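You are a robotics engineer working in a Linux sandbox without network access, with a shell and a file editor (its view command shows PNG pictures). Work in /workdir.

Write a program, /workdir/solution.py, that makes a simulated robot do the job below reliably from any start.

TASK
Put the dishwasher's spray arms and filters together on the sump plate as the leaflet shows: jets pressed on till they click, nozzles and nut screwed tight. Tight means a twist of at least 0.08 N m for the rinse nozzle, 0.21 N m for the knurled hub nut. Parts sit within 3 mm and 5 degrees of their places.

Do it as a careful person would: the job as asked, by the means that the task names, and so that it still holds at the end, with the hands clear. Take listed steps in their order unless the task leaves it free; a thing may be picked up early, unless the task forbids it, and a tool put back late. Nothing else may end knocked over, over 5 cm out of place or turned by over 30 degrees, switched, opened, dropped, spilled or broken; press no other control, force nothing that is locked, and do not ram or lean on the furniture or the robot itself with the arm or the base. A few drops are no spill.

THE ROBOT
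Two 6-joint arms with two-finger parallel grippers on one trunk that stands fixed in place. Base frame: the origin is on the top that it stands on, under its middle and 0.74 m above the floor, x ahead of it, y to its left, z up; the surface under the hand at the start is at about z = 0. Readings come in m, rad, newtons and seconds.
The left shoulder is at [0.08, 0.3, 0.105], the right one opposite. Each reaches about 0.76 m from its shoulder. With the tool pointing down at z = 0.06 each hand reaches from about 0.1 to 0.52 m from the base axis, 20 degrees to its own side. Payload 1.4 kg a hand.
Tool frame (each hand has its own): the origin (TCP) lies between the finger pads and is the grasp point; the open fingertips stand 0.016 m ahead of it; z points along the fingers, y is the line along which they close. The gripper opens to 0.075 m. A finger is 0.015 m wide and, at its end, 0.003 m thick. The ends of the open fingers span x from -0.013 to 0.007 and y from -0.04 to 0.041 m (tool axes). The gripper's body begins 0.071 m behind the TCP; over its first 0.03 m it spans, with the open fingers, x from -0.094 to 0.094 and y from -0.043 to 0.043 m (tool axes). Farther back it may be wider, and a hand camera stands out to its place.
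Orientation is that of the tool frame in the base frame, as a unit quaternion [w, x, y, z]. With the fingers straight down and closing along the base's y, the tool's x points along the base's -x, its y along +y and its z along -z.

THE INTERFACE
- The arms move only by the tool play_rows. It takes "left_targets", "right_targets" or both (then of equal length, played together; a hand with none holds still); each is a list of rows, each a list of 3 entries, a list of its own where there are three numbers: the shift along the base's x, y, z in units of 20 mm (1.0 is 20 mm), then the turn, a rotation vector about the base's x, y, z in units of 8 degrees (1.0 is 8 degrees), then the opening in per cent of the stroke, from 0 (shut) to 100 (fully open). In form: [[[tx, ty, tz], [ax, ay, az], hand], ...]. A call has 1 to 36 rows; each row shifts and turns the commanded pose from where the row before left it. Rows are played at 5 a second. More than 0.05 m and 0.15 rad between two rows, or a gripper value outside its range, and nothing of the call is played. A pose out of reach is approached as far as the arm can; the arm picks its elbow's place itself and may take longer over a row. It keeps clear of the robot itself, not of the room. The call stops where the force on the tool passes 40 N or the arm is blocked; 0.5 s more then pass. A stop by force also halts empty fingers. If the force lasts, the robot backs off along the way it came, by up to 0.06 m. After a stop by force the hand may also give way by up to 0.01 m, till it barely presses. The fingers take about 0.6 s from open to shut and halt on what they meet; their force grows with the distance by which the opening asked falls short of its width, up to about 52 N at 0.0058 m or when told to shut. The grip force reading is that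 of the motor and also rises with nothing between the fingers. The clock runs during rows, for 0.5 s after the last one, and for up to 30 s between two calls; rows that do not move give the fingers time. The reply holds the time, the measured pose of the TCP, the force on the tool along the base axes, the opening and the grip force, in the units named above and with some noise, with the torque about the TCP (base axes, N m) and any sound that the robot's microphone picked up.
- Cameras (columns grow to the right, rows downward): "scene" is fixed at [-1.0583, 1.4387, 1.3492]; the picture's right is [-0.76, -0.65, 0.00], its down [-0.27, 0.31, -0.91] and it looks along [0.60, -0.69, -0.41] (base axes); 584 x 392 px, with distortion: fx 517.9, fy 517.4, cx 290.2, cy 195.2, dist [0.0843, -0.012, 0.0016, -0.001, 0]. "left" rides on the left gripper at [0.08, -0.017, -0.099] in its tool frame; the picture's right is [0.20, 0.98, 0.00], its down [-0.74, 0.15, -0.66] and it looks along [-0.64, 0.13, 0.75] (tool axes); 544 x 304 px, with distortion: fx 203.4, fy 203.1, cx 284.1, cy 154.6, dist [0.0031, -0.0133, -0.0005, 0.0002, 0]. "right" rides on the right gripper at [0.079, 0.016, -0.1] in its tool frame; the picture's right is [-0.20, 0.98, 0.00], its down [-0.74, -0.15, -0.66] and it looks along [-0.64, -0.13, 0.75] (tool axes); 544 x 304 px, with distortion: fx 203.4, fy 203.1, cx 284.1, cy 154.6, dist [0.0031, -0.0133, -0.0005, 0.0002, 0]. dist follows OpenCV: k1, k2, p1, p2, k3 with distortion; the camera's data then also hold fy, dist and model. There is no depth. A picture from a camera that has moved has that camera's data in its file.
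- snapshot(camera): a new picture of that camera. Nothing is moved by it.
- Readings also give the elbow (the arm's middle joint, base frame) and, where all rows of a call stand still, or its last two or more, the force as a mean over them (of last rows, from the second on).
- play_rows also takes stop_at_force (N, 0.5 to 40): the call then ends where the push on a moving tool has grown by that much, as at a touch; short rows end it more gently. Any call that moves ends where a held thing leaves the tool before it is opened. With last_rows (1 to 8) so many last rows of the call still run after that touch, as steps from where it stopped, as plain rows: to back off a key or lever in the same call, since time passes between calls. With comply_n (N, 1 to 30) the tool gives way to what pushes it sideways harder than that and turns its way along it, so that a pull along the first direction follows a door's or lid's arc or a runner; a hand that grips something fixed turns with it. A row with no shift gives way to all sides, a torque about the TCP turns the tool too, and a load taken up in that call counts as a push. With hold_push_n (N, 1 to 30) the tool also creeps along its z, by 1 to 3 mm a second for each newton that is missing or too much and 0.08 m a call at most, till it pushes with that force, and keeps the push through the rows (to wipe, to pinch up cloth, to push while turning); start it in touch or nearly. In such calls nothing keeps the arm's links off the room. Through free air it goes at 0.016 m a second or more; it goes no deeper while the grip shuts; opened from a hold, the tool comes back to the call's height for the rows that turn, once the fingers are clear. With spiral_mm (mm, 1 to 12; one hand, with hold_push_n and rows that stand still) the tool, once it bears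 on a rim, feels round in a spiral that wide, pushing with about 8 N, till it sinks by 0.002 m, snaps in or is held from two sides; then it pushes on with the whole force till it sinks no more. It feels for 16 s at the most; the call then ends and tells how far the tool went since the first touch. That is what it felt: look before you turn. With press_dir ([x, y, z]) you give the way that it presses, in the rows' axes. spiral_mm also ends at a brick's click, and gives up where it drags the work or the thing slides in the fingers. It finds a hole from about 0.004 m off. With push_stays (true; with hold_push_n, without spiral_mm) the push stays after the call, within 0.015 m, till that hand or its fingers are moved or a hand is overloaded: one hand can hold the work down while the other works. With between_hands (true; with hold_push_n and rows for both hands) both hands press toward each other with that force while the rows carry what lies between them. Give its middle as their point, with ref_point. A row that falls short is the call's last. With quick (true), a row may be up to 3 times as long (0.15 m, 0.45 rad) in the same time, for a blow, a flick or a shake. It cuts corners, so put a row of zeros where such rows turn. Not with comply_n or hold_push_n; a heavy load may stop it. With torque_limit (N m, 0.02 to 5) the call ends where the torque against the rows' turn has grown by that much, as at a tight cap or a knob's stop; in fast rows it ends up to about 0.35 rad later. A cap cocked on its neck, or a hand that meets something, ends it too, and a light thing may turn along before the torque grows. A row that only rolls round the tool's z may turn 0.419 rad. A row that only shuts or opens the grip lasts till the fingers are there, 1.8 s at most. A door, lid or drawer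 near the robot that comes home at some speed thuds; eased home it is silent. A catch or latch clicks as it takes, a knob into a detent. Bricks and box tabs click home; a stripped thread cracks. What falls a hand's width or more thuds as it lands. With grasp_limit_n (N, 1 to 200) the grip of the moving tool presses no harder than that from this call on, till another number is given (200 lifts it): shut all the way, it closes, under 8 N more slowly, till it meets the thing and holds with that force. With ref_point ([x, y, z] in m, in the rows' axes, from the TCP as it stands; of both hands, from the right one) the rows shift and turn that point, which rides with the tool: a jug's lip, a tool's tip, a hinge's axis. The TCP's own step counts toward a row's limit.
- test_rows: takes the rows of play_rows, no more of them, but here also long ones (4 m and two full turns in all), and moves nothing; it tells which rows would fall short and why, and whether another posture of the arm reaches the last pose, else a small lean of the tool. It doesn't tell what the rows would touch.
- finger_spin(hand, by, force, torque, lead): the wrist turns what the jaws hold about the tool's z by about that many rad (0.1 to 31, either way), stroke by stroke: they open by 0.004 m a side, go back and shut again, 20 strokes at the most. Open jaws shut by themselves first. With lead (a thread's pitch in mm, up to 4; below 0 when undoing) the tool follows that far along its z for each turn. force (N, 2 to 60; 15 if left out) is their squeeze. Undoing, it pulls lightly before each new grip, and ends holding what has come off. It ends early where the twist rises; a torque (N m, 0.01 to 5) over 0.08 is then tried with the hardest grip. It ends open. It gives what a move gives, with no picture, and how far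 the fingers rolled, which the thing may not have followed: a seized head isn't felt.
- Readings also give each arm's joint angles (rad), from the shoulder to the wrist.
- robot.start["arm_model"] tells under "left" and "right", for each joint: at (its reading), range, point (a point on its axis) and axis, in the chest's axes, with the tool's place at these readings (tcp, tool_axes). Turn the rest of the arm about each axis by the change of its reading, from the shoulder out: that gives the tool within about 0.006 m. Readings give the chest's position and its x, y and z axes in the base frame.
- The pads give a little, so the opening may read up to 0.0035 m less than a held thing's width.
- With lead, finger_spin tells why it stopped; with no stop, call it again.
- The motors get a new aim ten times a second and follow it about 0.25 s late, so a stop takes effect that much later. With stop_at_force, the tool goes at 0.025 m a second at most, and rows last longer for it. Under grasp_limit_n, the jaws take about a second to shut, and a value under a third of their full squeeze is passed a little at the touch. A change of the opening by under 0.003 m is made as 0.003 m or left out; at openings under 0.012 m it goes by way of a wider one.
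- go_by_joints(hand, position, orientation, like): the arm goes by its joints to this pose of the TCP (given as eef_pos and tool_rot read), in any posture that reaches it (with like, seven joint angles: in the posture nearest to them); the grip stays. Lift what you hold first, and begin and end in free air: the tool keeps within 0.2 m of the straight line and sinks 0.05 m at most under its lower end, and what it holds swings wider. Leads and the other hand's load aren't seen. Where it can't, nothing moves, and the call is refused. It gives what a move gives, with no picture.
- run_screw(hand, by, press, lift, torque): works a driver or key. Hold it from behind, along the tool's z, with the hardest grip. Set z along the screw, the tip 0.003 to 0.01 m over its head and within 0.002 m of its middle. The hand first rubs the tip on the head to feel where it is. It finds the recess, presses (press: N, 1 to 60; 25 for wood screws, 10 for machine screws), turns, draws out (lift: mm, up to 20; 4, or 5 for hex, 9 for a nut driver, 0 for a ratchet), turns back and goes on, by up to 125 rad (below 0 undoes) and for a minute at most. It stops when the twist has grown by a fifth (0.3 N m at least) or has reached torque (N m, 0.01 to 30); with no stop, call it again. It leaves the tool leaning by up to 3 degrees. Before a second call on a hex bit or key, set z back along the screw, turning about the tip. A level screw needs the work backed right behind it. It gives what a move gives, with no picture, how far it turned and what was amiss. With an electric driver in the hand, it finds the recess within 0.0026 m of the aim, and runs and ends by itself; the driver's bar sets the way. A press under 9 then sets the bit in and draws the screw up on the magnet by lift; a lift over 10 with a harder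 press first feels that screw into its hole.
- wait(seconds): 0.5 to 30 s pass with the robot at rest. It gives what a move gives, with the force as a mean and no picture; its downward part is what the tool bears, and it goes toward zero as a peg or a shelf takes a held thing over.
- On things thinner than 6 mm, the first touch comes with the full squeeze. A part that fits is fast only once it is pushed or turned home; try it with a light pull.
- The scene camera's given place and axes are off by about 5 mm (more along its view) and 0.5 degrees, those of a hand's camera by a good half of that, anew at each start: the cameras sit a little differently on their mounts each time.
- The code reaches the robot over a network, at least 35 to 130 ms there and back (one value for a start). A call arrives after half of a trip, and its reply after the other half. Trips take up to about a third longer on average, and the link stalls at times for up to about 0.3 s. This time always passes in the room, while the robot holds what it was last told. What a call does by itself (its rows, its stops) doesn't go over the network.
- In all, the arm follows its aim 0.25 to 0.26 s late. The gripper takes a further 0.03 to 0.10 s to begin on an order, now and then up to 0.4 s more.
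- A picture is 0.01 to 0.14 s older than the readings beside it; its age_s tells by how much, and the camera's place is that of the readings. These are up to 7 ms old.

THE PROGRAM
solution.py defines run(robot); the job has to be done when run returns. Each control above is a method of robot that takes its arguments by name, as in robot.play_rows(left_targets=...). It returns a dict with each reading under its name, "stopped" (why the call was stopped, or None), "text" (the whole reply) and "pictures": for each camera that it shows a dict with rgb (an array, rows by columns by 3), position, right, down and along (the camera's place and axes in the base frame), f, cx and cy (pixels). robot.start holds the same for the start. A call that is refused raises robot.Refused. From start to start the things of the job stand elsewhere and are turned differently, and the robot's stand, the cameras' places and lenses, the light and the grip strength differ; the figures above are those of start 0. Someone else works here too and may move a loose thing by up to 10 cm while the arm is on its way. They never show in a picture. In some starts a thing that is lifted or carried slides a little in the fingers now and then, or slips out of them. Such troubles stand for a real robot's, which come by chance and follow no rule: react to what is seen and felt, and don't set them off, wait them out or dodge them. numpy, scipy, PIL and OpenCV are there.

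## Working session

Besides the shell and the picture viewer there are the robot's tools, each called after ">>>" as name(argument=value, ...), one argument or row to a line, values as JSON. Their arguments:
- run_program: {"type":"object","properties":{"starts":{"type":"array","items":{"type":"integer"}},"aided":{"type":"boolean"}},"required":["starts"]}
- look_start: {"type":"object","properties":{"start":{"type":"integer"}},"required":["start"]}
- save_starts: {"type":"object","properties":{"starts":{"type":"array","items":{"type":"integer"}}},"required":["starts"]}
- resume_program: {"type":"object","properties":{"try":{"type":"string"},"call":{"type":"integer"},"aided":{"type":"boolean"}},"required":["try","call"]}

Start 0 reads:
t: 0.0
left_eef_pos: [0.3973, 0.2956, 0.127]
left_tool_rot: [-0.008, 0.0, 1.0, -0.003]
left_wrist_force: [-1.0, -0.1, -0.5]
left_torque: [0.02, 0.0, 0.01]
left_finger_gap: 0.0751
left_gripper_force: 0.0
left_joint angles: [0.009, 0.447, 0.0, 1.271, 1.44, 1.564, 0.009]
left_elbow: [0.1941, 0.2991, 0.3428]
right_eef_pos: [0.3977, -0.2959, 0.1208]
right_tool_rot: [-0.013, 0.0, 1.0, 0.003]
right_wrist_force: [0.6, 0.0, 0.3]
right_torque: [0.0, 0.01, -0.02]
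right_finger_gap: 0.0751
right_gripper_force: 0.0
right_joint angles: [0.007, 0.457, 0.0, 1.283, 1.429, 1.564, 0.009]
right_elbow: [0.197, -0.2988, 0.3421]
chest position: [0.0, -0.0, 0.105]
chest axes: [[1.0, 0.0, 0.0], [0.0, 1.0, 0.0], [0.0, 0.0, 1.0]]
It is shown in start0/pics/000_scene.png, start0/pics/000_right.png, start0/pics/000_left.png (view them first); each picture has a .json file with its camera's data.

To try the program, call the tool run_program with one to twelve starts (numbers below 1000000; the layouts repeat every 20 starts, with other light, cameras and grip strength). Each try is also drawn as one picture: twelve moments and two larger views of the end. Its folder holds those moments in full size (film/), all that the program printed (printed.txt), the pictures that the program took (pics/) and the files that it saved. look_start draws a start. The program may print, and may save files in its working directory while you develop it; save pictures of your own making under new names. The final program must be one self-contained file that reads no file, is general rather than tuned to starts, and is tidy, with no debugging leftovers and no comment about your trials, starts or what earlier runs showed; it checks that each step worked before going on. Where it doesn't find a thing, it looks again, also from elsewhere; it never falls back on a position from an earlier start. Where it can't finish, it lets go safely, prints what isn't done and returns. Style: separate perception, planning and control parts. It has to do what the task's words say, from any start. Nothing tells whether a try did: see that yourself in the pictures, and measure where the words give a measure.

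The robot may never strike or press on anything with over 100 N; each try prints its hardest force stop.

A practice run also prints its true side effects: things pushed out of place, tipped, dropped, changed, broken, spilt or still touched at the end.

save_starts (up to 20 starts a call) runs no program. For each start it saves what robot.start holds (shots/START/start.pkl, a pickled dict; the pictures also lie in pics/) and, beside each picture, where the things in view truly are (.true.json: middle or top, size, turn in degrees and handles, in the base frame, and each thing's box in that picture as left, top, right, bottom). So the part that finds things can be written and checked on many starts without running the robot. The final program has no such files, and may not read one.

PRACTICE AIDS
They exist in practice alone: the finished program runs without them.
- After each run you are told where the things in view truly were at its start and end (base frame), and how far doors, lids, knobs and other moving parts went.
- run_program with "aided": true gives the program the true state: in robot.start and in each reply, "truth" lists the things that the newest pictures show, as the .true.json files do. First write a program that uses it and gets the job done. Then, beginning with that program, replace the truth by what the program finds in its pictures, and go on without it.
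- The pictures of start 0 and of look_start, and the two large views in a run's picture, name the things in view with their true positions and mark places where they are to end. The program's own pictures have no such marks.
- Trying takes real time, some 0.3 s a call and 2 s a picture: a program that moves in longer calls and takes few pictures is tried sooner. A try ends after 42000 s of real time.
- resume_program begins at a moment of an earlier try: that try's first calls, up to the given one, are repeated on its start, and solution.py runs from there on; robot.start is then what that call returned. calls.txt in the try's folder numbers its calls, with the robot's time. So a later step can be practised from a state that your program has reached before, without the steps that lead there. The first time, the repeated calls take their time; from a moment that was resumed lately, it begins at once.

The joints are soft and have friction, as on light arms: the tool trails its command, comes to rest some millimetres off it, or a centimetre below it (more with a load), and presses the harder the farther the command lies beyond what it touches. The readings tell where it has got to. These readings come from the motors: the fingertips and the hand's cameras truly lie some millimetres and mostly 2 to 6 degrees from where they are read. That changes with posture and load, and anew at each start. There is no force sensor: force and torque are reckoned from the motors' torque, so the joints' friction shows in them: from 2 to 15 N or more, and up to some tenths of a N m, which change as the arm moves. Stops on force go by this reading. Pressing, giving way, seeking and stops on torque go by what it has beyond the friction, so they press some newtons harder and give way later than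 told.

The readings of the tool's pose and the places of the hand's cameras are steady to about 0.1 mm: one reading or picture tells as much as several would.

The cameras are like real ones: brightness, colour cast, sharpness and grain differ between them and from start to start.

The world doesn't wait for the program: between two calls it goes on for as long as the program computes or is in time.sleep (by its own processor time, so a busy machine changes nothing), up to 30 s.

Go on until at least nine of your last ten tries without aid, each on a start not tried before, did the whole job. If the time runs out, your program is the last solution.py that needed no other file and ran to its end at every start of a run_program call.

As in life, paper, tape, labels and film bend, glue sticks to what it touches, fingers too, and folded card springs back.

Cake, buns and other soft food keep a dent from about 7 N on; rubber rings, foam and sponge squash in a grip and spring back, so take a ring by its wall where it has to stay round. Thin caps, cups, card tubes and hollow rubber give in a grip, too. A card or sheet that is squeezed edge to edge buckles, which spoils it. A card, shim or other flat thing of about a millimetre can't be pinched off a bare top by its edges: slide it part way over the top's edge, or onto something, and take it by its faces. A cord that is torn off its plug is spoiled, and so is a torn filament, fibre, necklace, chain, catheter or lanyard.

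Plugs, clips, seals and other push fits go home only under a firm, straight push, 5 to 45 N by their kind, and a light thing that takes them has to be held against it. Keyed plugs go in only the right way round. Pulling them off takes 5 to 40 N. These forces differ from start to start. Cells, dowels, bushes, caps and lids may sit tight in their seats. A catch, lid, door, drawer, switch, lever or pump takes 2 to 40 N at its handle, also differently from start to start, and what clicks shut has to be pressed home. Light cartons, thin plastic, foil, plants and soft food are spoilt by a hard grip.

```bash
cd /workdir; ls -laR . | head -50; cat start0/pics/*.json; nproc; free -g; python3 -V
```

```text
.:
total 16
drwxr-xr-x  4 agent agent 4096 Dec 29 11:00 .
drwxr-xr-x 22 root  root  4096 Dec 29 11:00 ..
drwxr-xr-x  2 agent agent 4096 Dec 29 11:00 pics
drwxr-xr-x  3 agent agent 4096 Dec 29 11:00 start0

./pics:
total 8
drwxr-xr-x 2 agent agent 4096 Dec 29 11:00 .
drwxr-xr-x 4 agent agent 4096 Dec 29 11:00 ..

./start0:
total 12
drwxr-xr-x 3 agent agent 4096 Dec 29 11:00 .
drwxr-xr-x 4 agent agent 4096 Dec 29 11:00 ..
drwxr-xr-x 2 agent agent 4096 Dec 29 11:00 pics

./start0/pics:
total 908
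drwxr-xr-x 2 agent agent   4096 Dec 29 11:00 .
drwxr-xr-x 3 agent agent   4096 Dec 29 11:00 ..
-rw-r--r-- 1 agent agent    276 Jan  1  1970 000_left.json
-rw-r--r-- 1 agent agent 243676 Jan  1  1970 000_left.png
-rw-r--r-- 1 agent agent    276 Jan  1  1970 000_right.json
-rw-r--r-- 1 agent agent 266271 Jan  1  1970 000_right.png
-rw-r--r-- 1 agent agent    277 Jan  1  1970 000_scene.json
-rw-r--r-- 1 agent agent 389758 Jan  1  1970 000_scene.png
{"position": [0.3199, 0.2796, 0.2279], "right": [-0.2027, 0.9793, -0.0039], "down": [0.7496, 0.1578, 0.6428], "along": [0.63, 0.1274, -0.7661], "f": 203.4, "cx": 284.1, "cy": 154.6, "fy": 203.1, "dist": [0.0031, -0.0133, -0.0005, 0.0002, 0], "model": "radial", "age_s": 0.044}{"position": [0.323, -0.2808, 0.2218], "right": [0.2044, 0.9789, 0.0012], "down": [0.756, -0.1586, 0.6351], "along": [0.6218, -0.129, -0.7725], "f": 203.4, "cx": 284.1, "cy": 154.6, "fy": 203.1, "dist": [0.0031, -0.0133, -0.0005, 0.0002, 0], "model": "radial", "age_s": 0.031}{"position": [-1.0583, 1.4387, 1.3492], "right": [-0.7562, -0.6543, 0.0], "down": [-0.2652, 0.3065, -0.9142], "along": [0.5982, -0.6914, -0.4053], "f": 517.9, "cx": 290.2, "cy": 195.2, "fy": 517.4, "dist": [0.0843, -0.012, 0.0016, -0.001, 0], "model": "radial", "age_s": 0.089}2
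               total        used        free      shared  buff/cache   available
Mem:               3           0           3           0           0           3
Swap:              0           0           0
Python 3.13.15
```

View /workdir/start0/pics/000_scene.png

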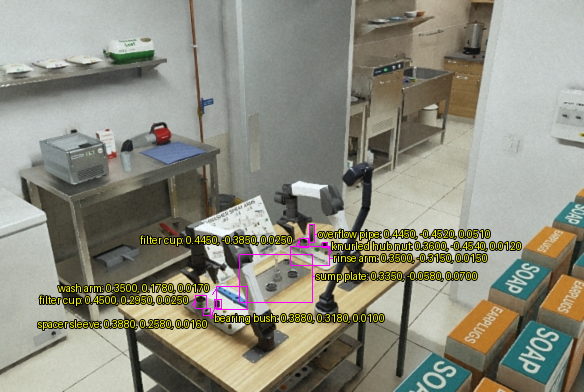

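View /workdir/start0/pics/000_left.png

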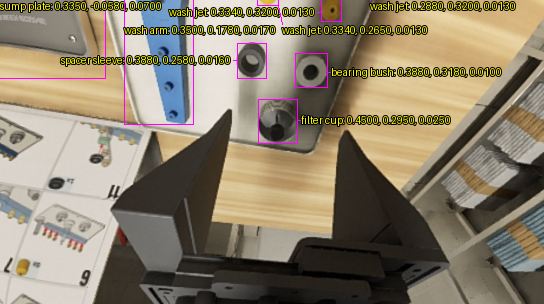

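View /workdir/start0/pics/000_right.png

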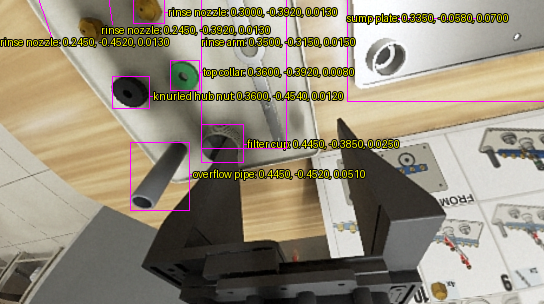

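>>> save_starts(
  starts=[0,1,2,3,4,5,6,7,8,9,10,11,12,13,14,15,16,17,18,19],
)

```text
shots/0: start.pkl, pics/000_scene.true.json, pics/000_right.true.json, pics/000_left.true.json
shots/1: start.pkl, pics/000_scene.true.json, pics/000_right.true.json, pics/000_left.true.json
shots/2: start.pkl, pics/000_scene.true.json, pics/000_right.true.json, pics/000_left.true.json
shots/3: start.pkl, pics/000_scene.true.json, pics/000_right.true.json, pics/000_left.true.json
shots/4: start.pkl, pics/000_scene.true.json, pics/000_right.true.json, pics/000_left.true.json
shots/5: start.pkl, pics/000_scene.true.json, pics/000_right.true.json, pics/000_left.true.json
shots/6: start.pkl, pics/000_scene.true.json, pics/000_right.true.json, pics/000_left.true.json
shots/7: start.pkl, pics/000_scene.true.json, pics/000_right.true.json, pics/000_left.true.json
shots/8: start.pkl, pics/000_scene.true.json, pics/000_right.true.json, pics/000_left.true.json
shots/9: start.pkl, pics/000_scene.true.json, pics/000_right.true.json, pics/000_left.true.json
shots/10: start.pkl, pics/000_scene.true.json, pics/000_right.true.json, pics/000_left.true.json
shots/11: start.pkl, pics/000_scene.true.json, pics/000_right.true.json, pics/000_left.true.json
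shots/12: start.pkl, pics/000_scene.true.json, pics/000_right.true.json, pics/000_left.true.json
shots/13: start.pkl, pics/000_scene.true.json, pics/000_right.true.json, pics/000_left.true.json
shots/14: start.pkl, pics/000_scene.true.json, pics/000_right.true.json, pics/000_left.true.json
shots/15: start.pkl, pics/000_scene.true.json, pics/000_right.true.json, pics/000_left.true.json
shots/16: start.pkl, pics/000_scene.true.json, pics/000_right.true.json, pics/000_left.true.json
shots/17: start.pkl, pics/000_scene.true.json, pics/000_right.true.json, pics/000_left.true.json
shots/18: start.pkl, pics/000_scene.true.json, pics/000_right.true.json, pics/000_left.true.json
shots/19: start.pkl, pics/000_scene.true.json, pics/000_right.true.json, pics/000_left.true.json
```

>>> look_start(
  start=1,
)

```text
t: 0.0
left_eef_pos: [0.3958, 0.2964, 0.1179]
left_tool_rot: [-0.01, -0.001, 1.0, -0.003]
left_wrist_force: [-0.4, -0.5, 0.2]
left_torque: [0.05, -0.03, -0.03]
left_finger_gap: 0.075
left_gripper_force: 0.0
left_joint angles: [0.007, 0.442, 0.0, 1.314, 1.405, 1.566, 0.009]
left_elbow: [0.193, 0.299, 0.3442]
right_eef_pos: [0.3972, -0.296, 0.1205]
right_tool_rot: [-0.014, -0.001, 1.0, 0.002]
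right_wrist_force: [0.7, 0.8, 0.0]
right_torque: [-0.04, -0.01, 0.0]
right_finger_gap: 0.075
right_gripper_force: 0.0
right_joint angles: [0.009, 0.457, 0.0, 1.285, 1.429, 1.566, 0.007]
right_elbow: [0.1959, -0.2989, 0.342]
chest position: [0.0, -0.0, 0.105]
chest axes: [[1.0, 0.0, 0.0], [0.0, 1.0, 0.0], [0.0, 0.0, 1.0]]
head pan, tilt: [0.023, 1.098]
pictures: runs/002_start1/pics/000_scene.png, runs/002_start1/pics/000_right.png, runs/002_start1/pics/000_left.png
```

```bash
cd /workdir; ls -R shots/0 runs; for c in scene left right; do echo; echo $c; cat shots/0/pics/000_$c.true.json; done; python3 -c "
import pickle
s=pickle.load(open('shots/0/start.pkl','rb'))
for k,v in s.items():
    if k=='pictures':
        for c,p in v.items():
            print(c,{kk:(vv if kk!='rgb' else vv.shape) for kk,vv in p.items()})
    else: print(k,v)
"
```

```text
runs:
002_start1

runs/002_start1:
pics

runs/002_start1/pics:
000_left.json
000_left.png
000_right.json
000_right.png
000_scene.json
000_scene.png

shots/0:
pics
start.pkl

shots/0/pics:
000_left.json
000_left.png
000_left.true.json
000_right.json
000_right.png
000_right.true.json
000_scene.json
000_scene.png
000_scene.true.json

scene
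{"time_s": 0.0, "things": [{"name": "sump plate", "centre": [0.335, -0.058, 0.07], "size": [0.32, 0.17, 0.139], "yaw": -91.0, "tilt": 0, "foot_top_z": [0.0, 0.139], "box": [239, 254, 312, 302]}, {"name": "filter cup", "centre": [0.45, 0.295, 0.025], "size": [0.045, 0.045, 0.042], "yaw": -90.0, "tilt": 0, "foot_top_z": [0.004, 0.046], "box": [195, 295, 206, 308]}, {"name": "filter cup", "centre": [0.445, -0.385, 0.025], "size": [0.045, 0.045, 0.042], "yaw": -90.0, "tilt": 0, "foot_top_z": [0.004, 0.046], "box": [299, 238, 308, 247]}, {"name": "overflow pipe", "centre": [0.445, -0.452, 0.051], "size": [0.024, 0.024, 0.093], "yaw": -90.0, "tilt": 0, "foot_top_z": [0.004, 0.097], "box": [309, 224, 314, 242]}, {"name": "bearing bush", "centre": [0.388, 0.318, 0.01], "size": [0.032, 0.03, 0.012], "yaw": -90.0, "tilt": 0, "foot_top_z": [0.004, 0.016], "box": [203, 308, 210, 315]}, {"name": "wash arm", "centre": [0.35, 0.178, 0.017], "size": [0.25, 0.038, 0.026], "yaw": 0.0, "tilt": 0, "foot_top_z": [0.004, 0.03], "box": [216, 286, 247, 309]}, {"name": "spacer sleeve", "centre": [0.388, 0.258, 0.016], "size": [0.026, 0.025, 0.024], "yaw": -90.0, "tilt": 0, "foot_top_z": [0.004, 0.028], "box": [214, 299, 221, 308]}, {"name": "rinse arm", "centre": [0.35, -0.315, 0.015], "size": [0.236, 0.029, 0.022], "yaw": 0.0, "tilt": 0, "foot_top_z": [0.004, 0.026], "box": [290, 246, 329, 265]}, {"name": "top collar", "centre": [0.36, -0.392, 0.008], "size": [0.028, 0.027, 0.008], "yaw": -90.0, "tilt": 0, "foot_top_z": [0.004, 0.012]}, {"name": "knurled hub nut", "centre": [0.36, -0.454, 0.012], "size": [0.032, 0.03, 0.016], "yaw": -90.0, "tilt": 0, "foot_top_z": [0.004, 0.02], "box": [322, 242, 327, 247]}, {"name": "wash jet", "centre": [0.288, 0.32, 0.013], "size": [0.016, 0.016, 0.017], "yaw":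 -90.0, "tilt": 0, "foot_top_z": [0.004, 0.021]}, {"name": "wash jet", "centre": [0.334, 0.32, 0.013], "size": [0.016, 0.016, 0.017], "yaw": -90.0, "tilt": 0, "foot_top_z": [0.004, 0.021]}, {"name": "wash jet", "centre": [0.334, 0.265, 0.013], "size": [0.016, 0.016, 0.017], "yaw": -90.0, "tilt": 0, "foot_top_z": [0.004, 0.021]}, {"name": "rinse nozzle", "centre": [0.245, -0.392, 0.013], "size": [0.017, 0.02, 0.017], "yaw": -90.0, "tilt": 0, "foot_top_z": [0.004, 0.021]}, {"name": "rinse nozzle", "centre": [0.245, -0.452, 0.013], "size": [0.017, 0.02, 0.017], "yaw": -90.0, "tilt": 0, "foot_top_z": [0.004, 0.021]}, {"name": "rinse nozzle", "centre": [0.3, -0.392, 0.013], "size": [0.017, 0.02, 0.017], "yaw": -90.0, "tilt": 0, "foot_top_z": [0.004, 0.021]}]}
left
{"time_s": 0.0, "things": [{"name": "sump plate", "centre": [0.335, -0.058, 0.07], "size": [0.32, 0.17, 0.139], "yaw": -91.0, "tilt": 0, "foot_top_z": [0.0, 0.139], "box": [-31, -60, 105, 78]}, {"name": "filter cup", "centre": [0.45, 0.295, 0.025], "size": [0.045, 0.045, 0.042], "yaw": -90.0, "tilt": 0, "foot_top_z": [0.004, 0.046], "box": [258, 99, 297, 143]}, {"name": "filter cup", "centre": [0.445, -0.385, 0.025], "size": [0.045, 0.045, 0.042], "yaw": -90.0, "tilt": 0, "foot_top_z": [0.004, 0.046]}, {"name": "overflow pipe", "centre": [0.445, -0.452, 0.051], "size": [0.024, 0.024, 0.093], "yaw": -90.0, "tilt": 0, "foot_top_z": [0.004, 0.097]}, {"name": "bearing bush", "centre": [0.388, 0.318, 0.01], "size": [0.032, 0.03, 0.012], "yaw": -90.0, "tilt": 0, "foot_top_z": [0.004, 0.016], "box": [295, 53, 327, 87]}, {"name": "wash arm", "centre": [0.35, 0.178, 0.017], "size": [0.25, 0.038, 0.026], "yaw": 0.0, "tilt": 0, "foot_top_z": [0.004, 0.03], "box": [124, -67, 193, 124]}, {"name": "spacer sleeve", "centre": [0.388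, 0.258, 0.016], "size": [0.026, 0.025, 0.024], "yaw": -90.0, "tilt": 0, "foot_top_z": [0.004, 0.028], "box": [237, 43, 266, 78]}, {"name": "rinse arm", "centre": [0.35, -0.315, 0.015], "size": [0.236, 0.029, 0.022], "yaw": 0.0, "tilt": 0, "foot_top_z": [0.004, 0.026]}, {"name": "top collar", "centre": [0.36, -0.392, 0.008], "size": [0.028, 0.027, 0.008], "yaw": -90.0, "tilt": 0, "foot_top_z": [0.004, 0.012]}, {"name": "knurled hub nut", "centre": [0.36, -0.454, 0.012], "size": [0.032, 0.03, 0.016], "yaw": -90.0, "tilt": 0, "foot_top_z": [0.004, 0.02]}, {"name": "wash jet", "centre": [0.288, 0.32, 0.013], "size": [0.016, 0.016, 0.017], "yaw": -90.0, "tilt": 0, "foot_top_z": [0.004, 0.021], "box": [339, -68, 366, -48]}, {"name": "wash jet", "centre": [0.334, 0.32, 0.013], "size": [0.016, 0.016, 0.017], "yaw": -90.0, "tilt": 0, "foot_top_z": [0.004, 0.021], "box": [321, -3, 341, 21]}, {"name": "wash jet", "centre": [0.334, 0.265, 0.013], "size": [0.016, 0.016, 0.017], "yaw": -90.0, "tilt": 0, "foot_top_z": [0.004, 0.021], "box": [257, -19, 278, 5]}, {"name": "rinse nozzle", "centre": [0.245, -0.392, 0.013], "size": [0.017, 0.02, 0.017], "yaw": -90.0, "tilt": 0, "foot_top_z": [0.004, 0.021]}, {"name": "rinse nozzle", "centre": [0.245, -0.452, 0.013], "size": [0.017, 0.02, 0.017], "yaw": -90.0, "tilt": 0, "foot_top_z": [0.004, 0.021]}, {"name": "rinse nozzle", "centre": [0.3, -0.392, 0.013], "size": [0.017, 0.02, 0.017], "yaw": -90.0, "tilt": 0, "foot_top_z": [0.004, 0.021]}]}
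right
{"time_s": 0.0, "things": [{"name": "sump plate", "centre": [0.335, -0.058, 0.07], "size": [0.32, 0.17, 0.139], "yaw": -91.0, "tilt": 0, "foot_top_z": [0.0, 0.139], "box": [347, -68, 606, 101]}, {"name": "filter cup", "centre": [0.45, 0.295, 0.025], "size": [0.045, 0.045, 0.042], "yaw": -90.0, "tilt": 0, "foot_top_z": [0.004, 0.046]}, {"name": "filter cup", "centre": [0.445, -0.385, 0.025], "size": [0.045, 0.045, 0.042], "yaw": -90.0, "tilt": 0, "foot_top_z": [0.004, 0.046], "box": [201, 124, 243, 162]}, {"name": "overflow pipe", "centre": [0.445, -0.452, 0.051], "size": [0.024, 0.024, 0.093], "yaw": -90.0, "tilt": 0, "foot_top_z": [0.004, 0.097], "box": [130, 142, 189, 210]}, {"name": "bearing bush", "centre": [0.388, 0.318, 0.01], "size": [0.032, 0.03, 0.012], "yaw": -90.0, "tilt": 0, "foot_top_z": [0.004, 0.016]}, {"name": "wash arm", "centre": [0.35, 0.178, 0.017], "size": [0.25, 0.038, 0.026], "yaw": 0.0, "tilt": 0, "foot_top_z": [0.004, 0.03]}, {"name": "spacer sleeve", "centre": [0.388, 0.258, 0.016], "size": [0.026, 0.025, 0.024], "yaw": -90.0, "tilt": 0, "foot_top_z": [0.004, 0.028]}, {"name": "rinse arm", "centre": [0.35, -0.315, 0.015], "size": [0.236, 0.029, 0.022], "yaw": 0.0, "tilt": 0, "foot_top_z": [0.004, 0.026], "box": [201, -68, 286, 148]}, {"name": "top collar", "centre": [0.36, -0.392, 0.008], "size": [0.028, 0.027, 0.008], "yaw": -90.0, "tilt": 0, "foot_top_z": [0.004, 0.012], "box": [170, 60, 199, 90]}, {"name": "knurled hub nut", "centre": [0.36, -0.454, 0.012], "size": [0.032, 0.03, 0.016], "yaw": -90.0, "tilt": 0, "foot_top_z": [0.004, 0.02], "box": [112, 76, 149, 108]}, {"name": "wash jet", "centre": [0.288, 0.32, 0.013], "size": [0.016, 0.016, 0.017], "yaw": -90.0, "tilt": 0, "foot_top_z": [0.004, 0.021]}, {"name": "wash jet", "centre":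 [0.334, 0.32, 0.013], "size": [0.016, 0.016, 0.017], "yaw": -90.0, "tilt": 0, "foot_top_z": [0.004, 0.021]}, {"name": "wash jet", "centre": [0.334, 0.265, 0.013], "size": [0.016, 0.016, 0.017], "yaw": -90.0, "tilt": 0, "foot_top_z": [0.004, 0.021]}, {"name": "rinse nozzle", "centre": [0.245, -0.392, 0.013], "size": [0.017, 0.02, 0.017], "yaw": -90.0, "tilt": 0, "foot_top_z": [0.004, 0.021], "box": [101, -62, 123, -53]}, {"name": "rinse nozzle", "centre": [0.245, -0.452, 0.013], "size": [0.017, 0.02, 0.017], "yaw": -90.0, "tilt": 0, "foot_top_z": [0.004, 0.021], "box": [32, -54, 70, -20]}, {"name": "rinse nozzle", "centre": [0.3, -0.392, 0.013], "size": [0.017, 0.02, 0.017], "yaw": -90.0, "tilt": 0, "foot_top_z": [0.004, 0.021], "box": [133, -4, 164, 23]}]}stopped None
text t: 0.0
left_eef_pos: [0.3973, 0.2956, 0.127]
left_tool_rot: [-0.008, 0.0, 1.0, -0.003]
left_wrist_force: [-1.0, -0.1, -0.5]
left_torque: [0.02, 0.0, 0.01]
left_finger_gap: 0.0751
left_gripper_force: 0.0
left_joint angles: [0.009, 0.447, 0.0, 1.271, 1.44, 1.564, 0.009]
left_elbow: [0.1941, 0.2991, 0.3428]
right_eef_pos: [0.3977, -0.2959, 0.1208]
right_tool_rot: [-0.013, 0.0, 1.0, 0.003]
right_wrist_force: [0.6, 0.0, 0.3]
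right_torque: [0.0, 0.01, -0.02]
right_finger_gap: 0.0751
right_gripper_force: 0.0
right_joint angles: [0.007, 0.457, 0.0, 1.283, 1.429, 1.564, 0.009]
right_elbow: [0.197, -0.2988, 0.3421]
chest position: [0.0, -0.0, 0.105]
chest axes: [[1.0, 0.0, 0.0], [0.0, 1.0, 0.0], [0.0, 0.0, 1.0]]
t 0.0
left_eef_pos [0.3973, 0.2956, 0.127]
left_tool_rot [-0.008, 0.0, 1.0, -0.003]
left_wrist_force [-1.0, -0.1, -0.5]
left_torque [0.02, 0.0, 0.01]
left_finger_gap 0.0751
left_gripper_force 0.0
left_joint angles [0.009, 0.447, 0.0, 1.271, 1.44, 1.564, 0.009]
left_elbow [0.1941, 0.2991, 0.3428]
right_eef_pos [0.3977, -0.2959, 0.1208]
right_tool_rot [-0.013, 0.0, 1.0, 0.003]
right_wrist_force [0.6, 0.0, 0.3]
right_torque [0.0, 0.01, -0.02]
right_finger_gap 0.0751
right_gripper_force 0.0
right_joint angles [0.007, 0.457, 0.0, 1.283, 1.429, 1.564, 0.009]
right_elbow [0.197, -0.2988, 0.3421]
chest position [0.0, -0.0, 0.105]
chest axes [[1.0, 0.0, 0.0], [0.0, 1.0, 0.0], [0.0, 0.0, 1.0]]
scene {'position': array([-1.0583,  1.4387,  1.3492]), 'right': array([-0.7562, -0.6543,  0.    ]), 'down': array([-0.2652,  0.3065, -0.9142]), 'along': array([ 0.5982, -0.6914, -0.4053]), 'f': 517.9, 'cx': 290.2, 'cy': 195.2, 'fy': 517.4, 'dist': array([ 0.0843, -0.012 ,  0.0016, -0.001 ,  0.    ]), 'model': 'radial', 'age_s': 0.089, 'rgb': (392, 584, 3)}
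right {'position': array([ 0.323 , -0.2808,  0.2218]), 'right': array([0.2044, 0.9789, 0.0012]), 'down': array([ 0.756 , -0.1586,  0.6351]), 'along': array([ 0.6218, -0.129 , -0.7725]), 'f': 203.4, 'cx': 284.1, 'cy': 154.6, 'fy': 203.1, 'dist': array([ 0.0031, -0.0133, -0.0005,  0.0002,  0.    ]), 'model': 'radial', 'age_s': 0.031, 'rgb': (304, 544, 3)}
left {'position': array([0.3199, 0.2796, 0.2279]), 'right': array([-0.2027,  0.9793, -0.0039]), 'down': array([0.7496, 0.1578, 0.6428]), 'along': array([ 0.63  ,  0.1274, -0.7661]), 'f': 203.4, 'cx': 284.1, 'cy': 154.6, 'fy': 203.1, 'dist': array([ 0.0031, -0.0133, -0.0005,  0.0002,  0.    ]), 'model': 'radial', 'age_s': 0.044, 'rgb': (304, 544, 3)}
arm_model {'left': {'at': [0.00803, 0.4468, 0.0, 1.2713, 1.44025, 1.56294, 0.00838], 'range': [[-2.58309, 3.01942], [-1.53589, 2.05949], [0.0, 0.0], [0.03491, 3.05433], [-1.53589, 1.53589], [0.03491, 3.10669], [-2.05949, 2.05949]], 'point': [[0.06, 0.3, -0.0409], [0.08, 0.2998, 0.0], [0.08, 0.2998, 0.0], [0.1941, 0.2989, 0.2381], [0.4452, 0.2969, 0.2615], [0.4835, 0.2966, 0.1868], [0.4434, 0.2967, 0.1522]], 'axis': [[0.0, 0.0, -1.0], [0.008, 1.0, 0.0], [0.0, 0.0, 0.0], [0.008, 1.0, 0.0], [0.008, 1.0, 0.0], [0.9998, -0.008, -0.0168], [0.0169, 0.0076, 0.9998]], 'slides': [False, False, False, False, False, False, False], 'tcp': [0.3972, 0.2957, 0.022], 'tool_axes': [[-0.9999, -0.0005, 0.0169], [-0.0006, 1.0, -0.0076], [-0.0169, -0.0076, -0.9998]]}, 'right': {'at': [0.0075, 0.45745, 0.0, 1.28229, 1.42873, 1.56399, 0.00803], 'range': [[-2.58309, 3.01942], [-1.53589, 2.05949], [0.0, 0.0], [0.03491, 3.05433], [-1.53589, 1.53589], [0.03491, 3.10669], [-2.05949, 2.05949]], 'point': [[0.06, -0.3, -0.0409], [0.08, -0.2998, 0.0], [0.08, -0.2998, 0.0], [0.1966, -0.2989, 0.2369], [0.4482,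 -0.297, 0.2548], [0.4857, -0.2968, 0.1798], [0.4452, -0.2969, 0.1456]], 'axis': [[0.0, 0.0, 1.0], [-0.0075, 1.0, 0.0], [0.0, 0.0, 0.0], [-0.0075, 1.0, 0.0], [-0.0075, 1.0, 0.0], [-0.9996, -0.0075, 0.027], [-0.027, 0.0065, -0.9996]], 'slides': [False, False, False, False, False, False, False], 'tcp': [0.3977, -0.296, 0.0158], 'tool_axes': [[-0.9996, 0.0006, 0.027], [0.0007, 1.0, 0.0065], [-0.027, 0.0065, -0.9996]]}}
```

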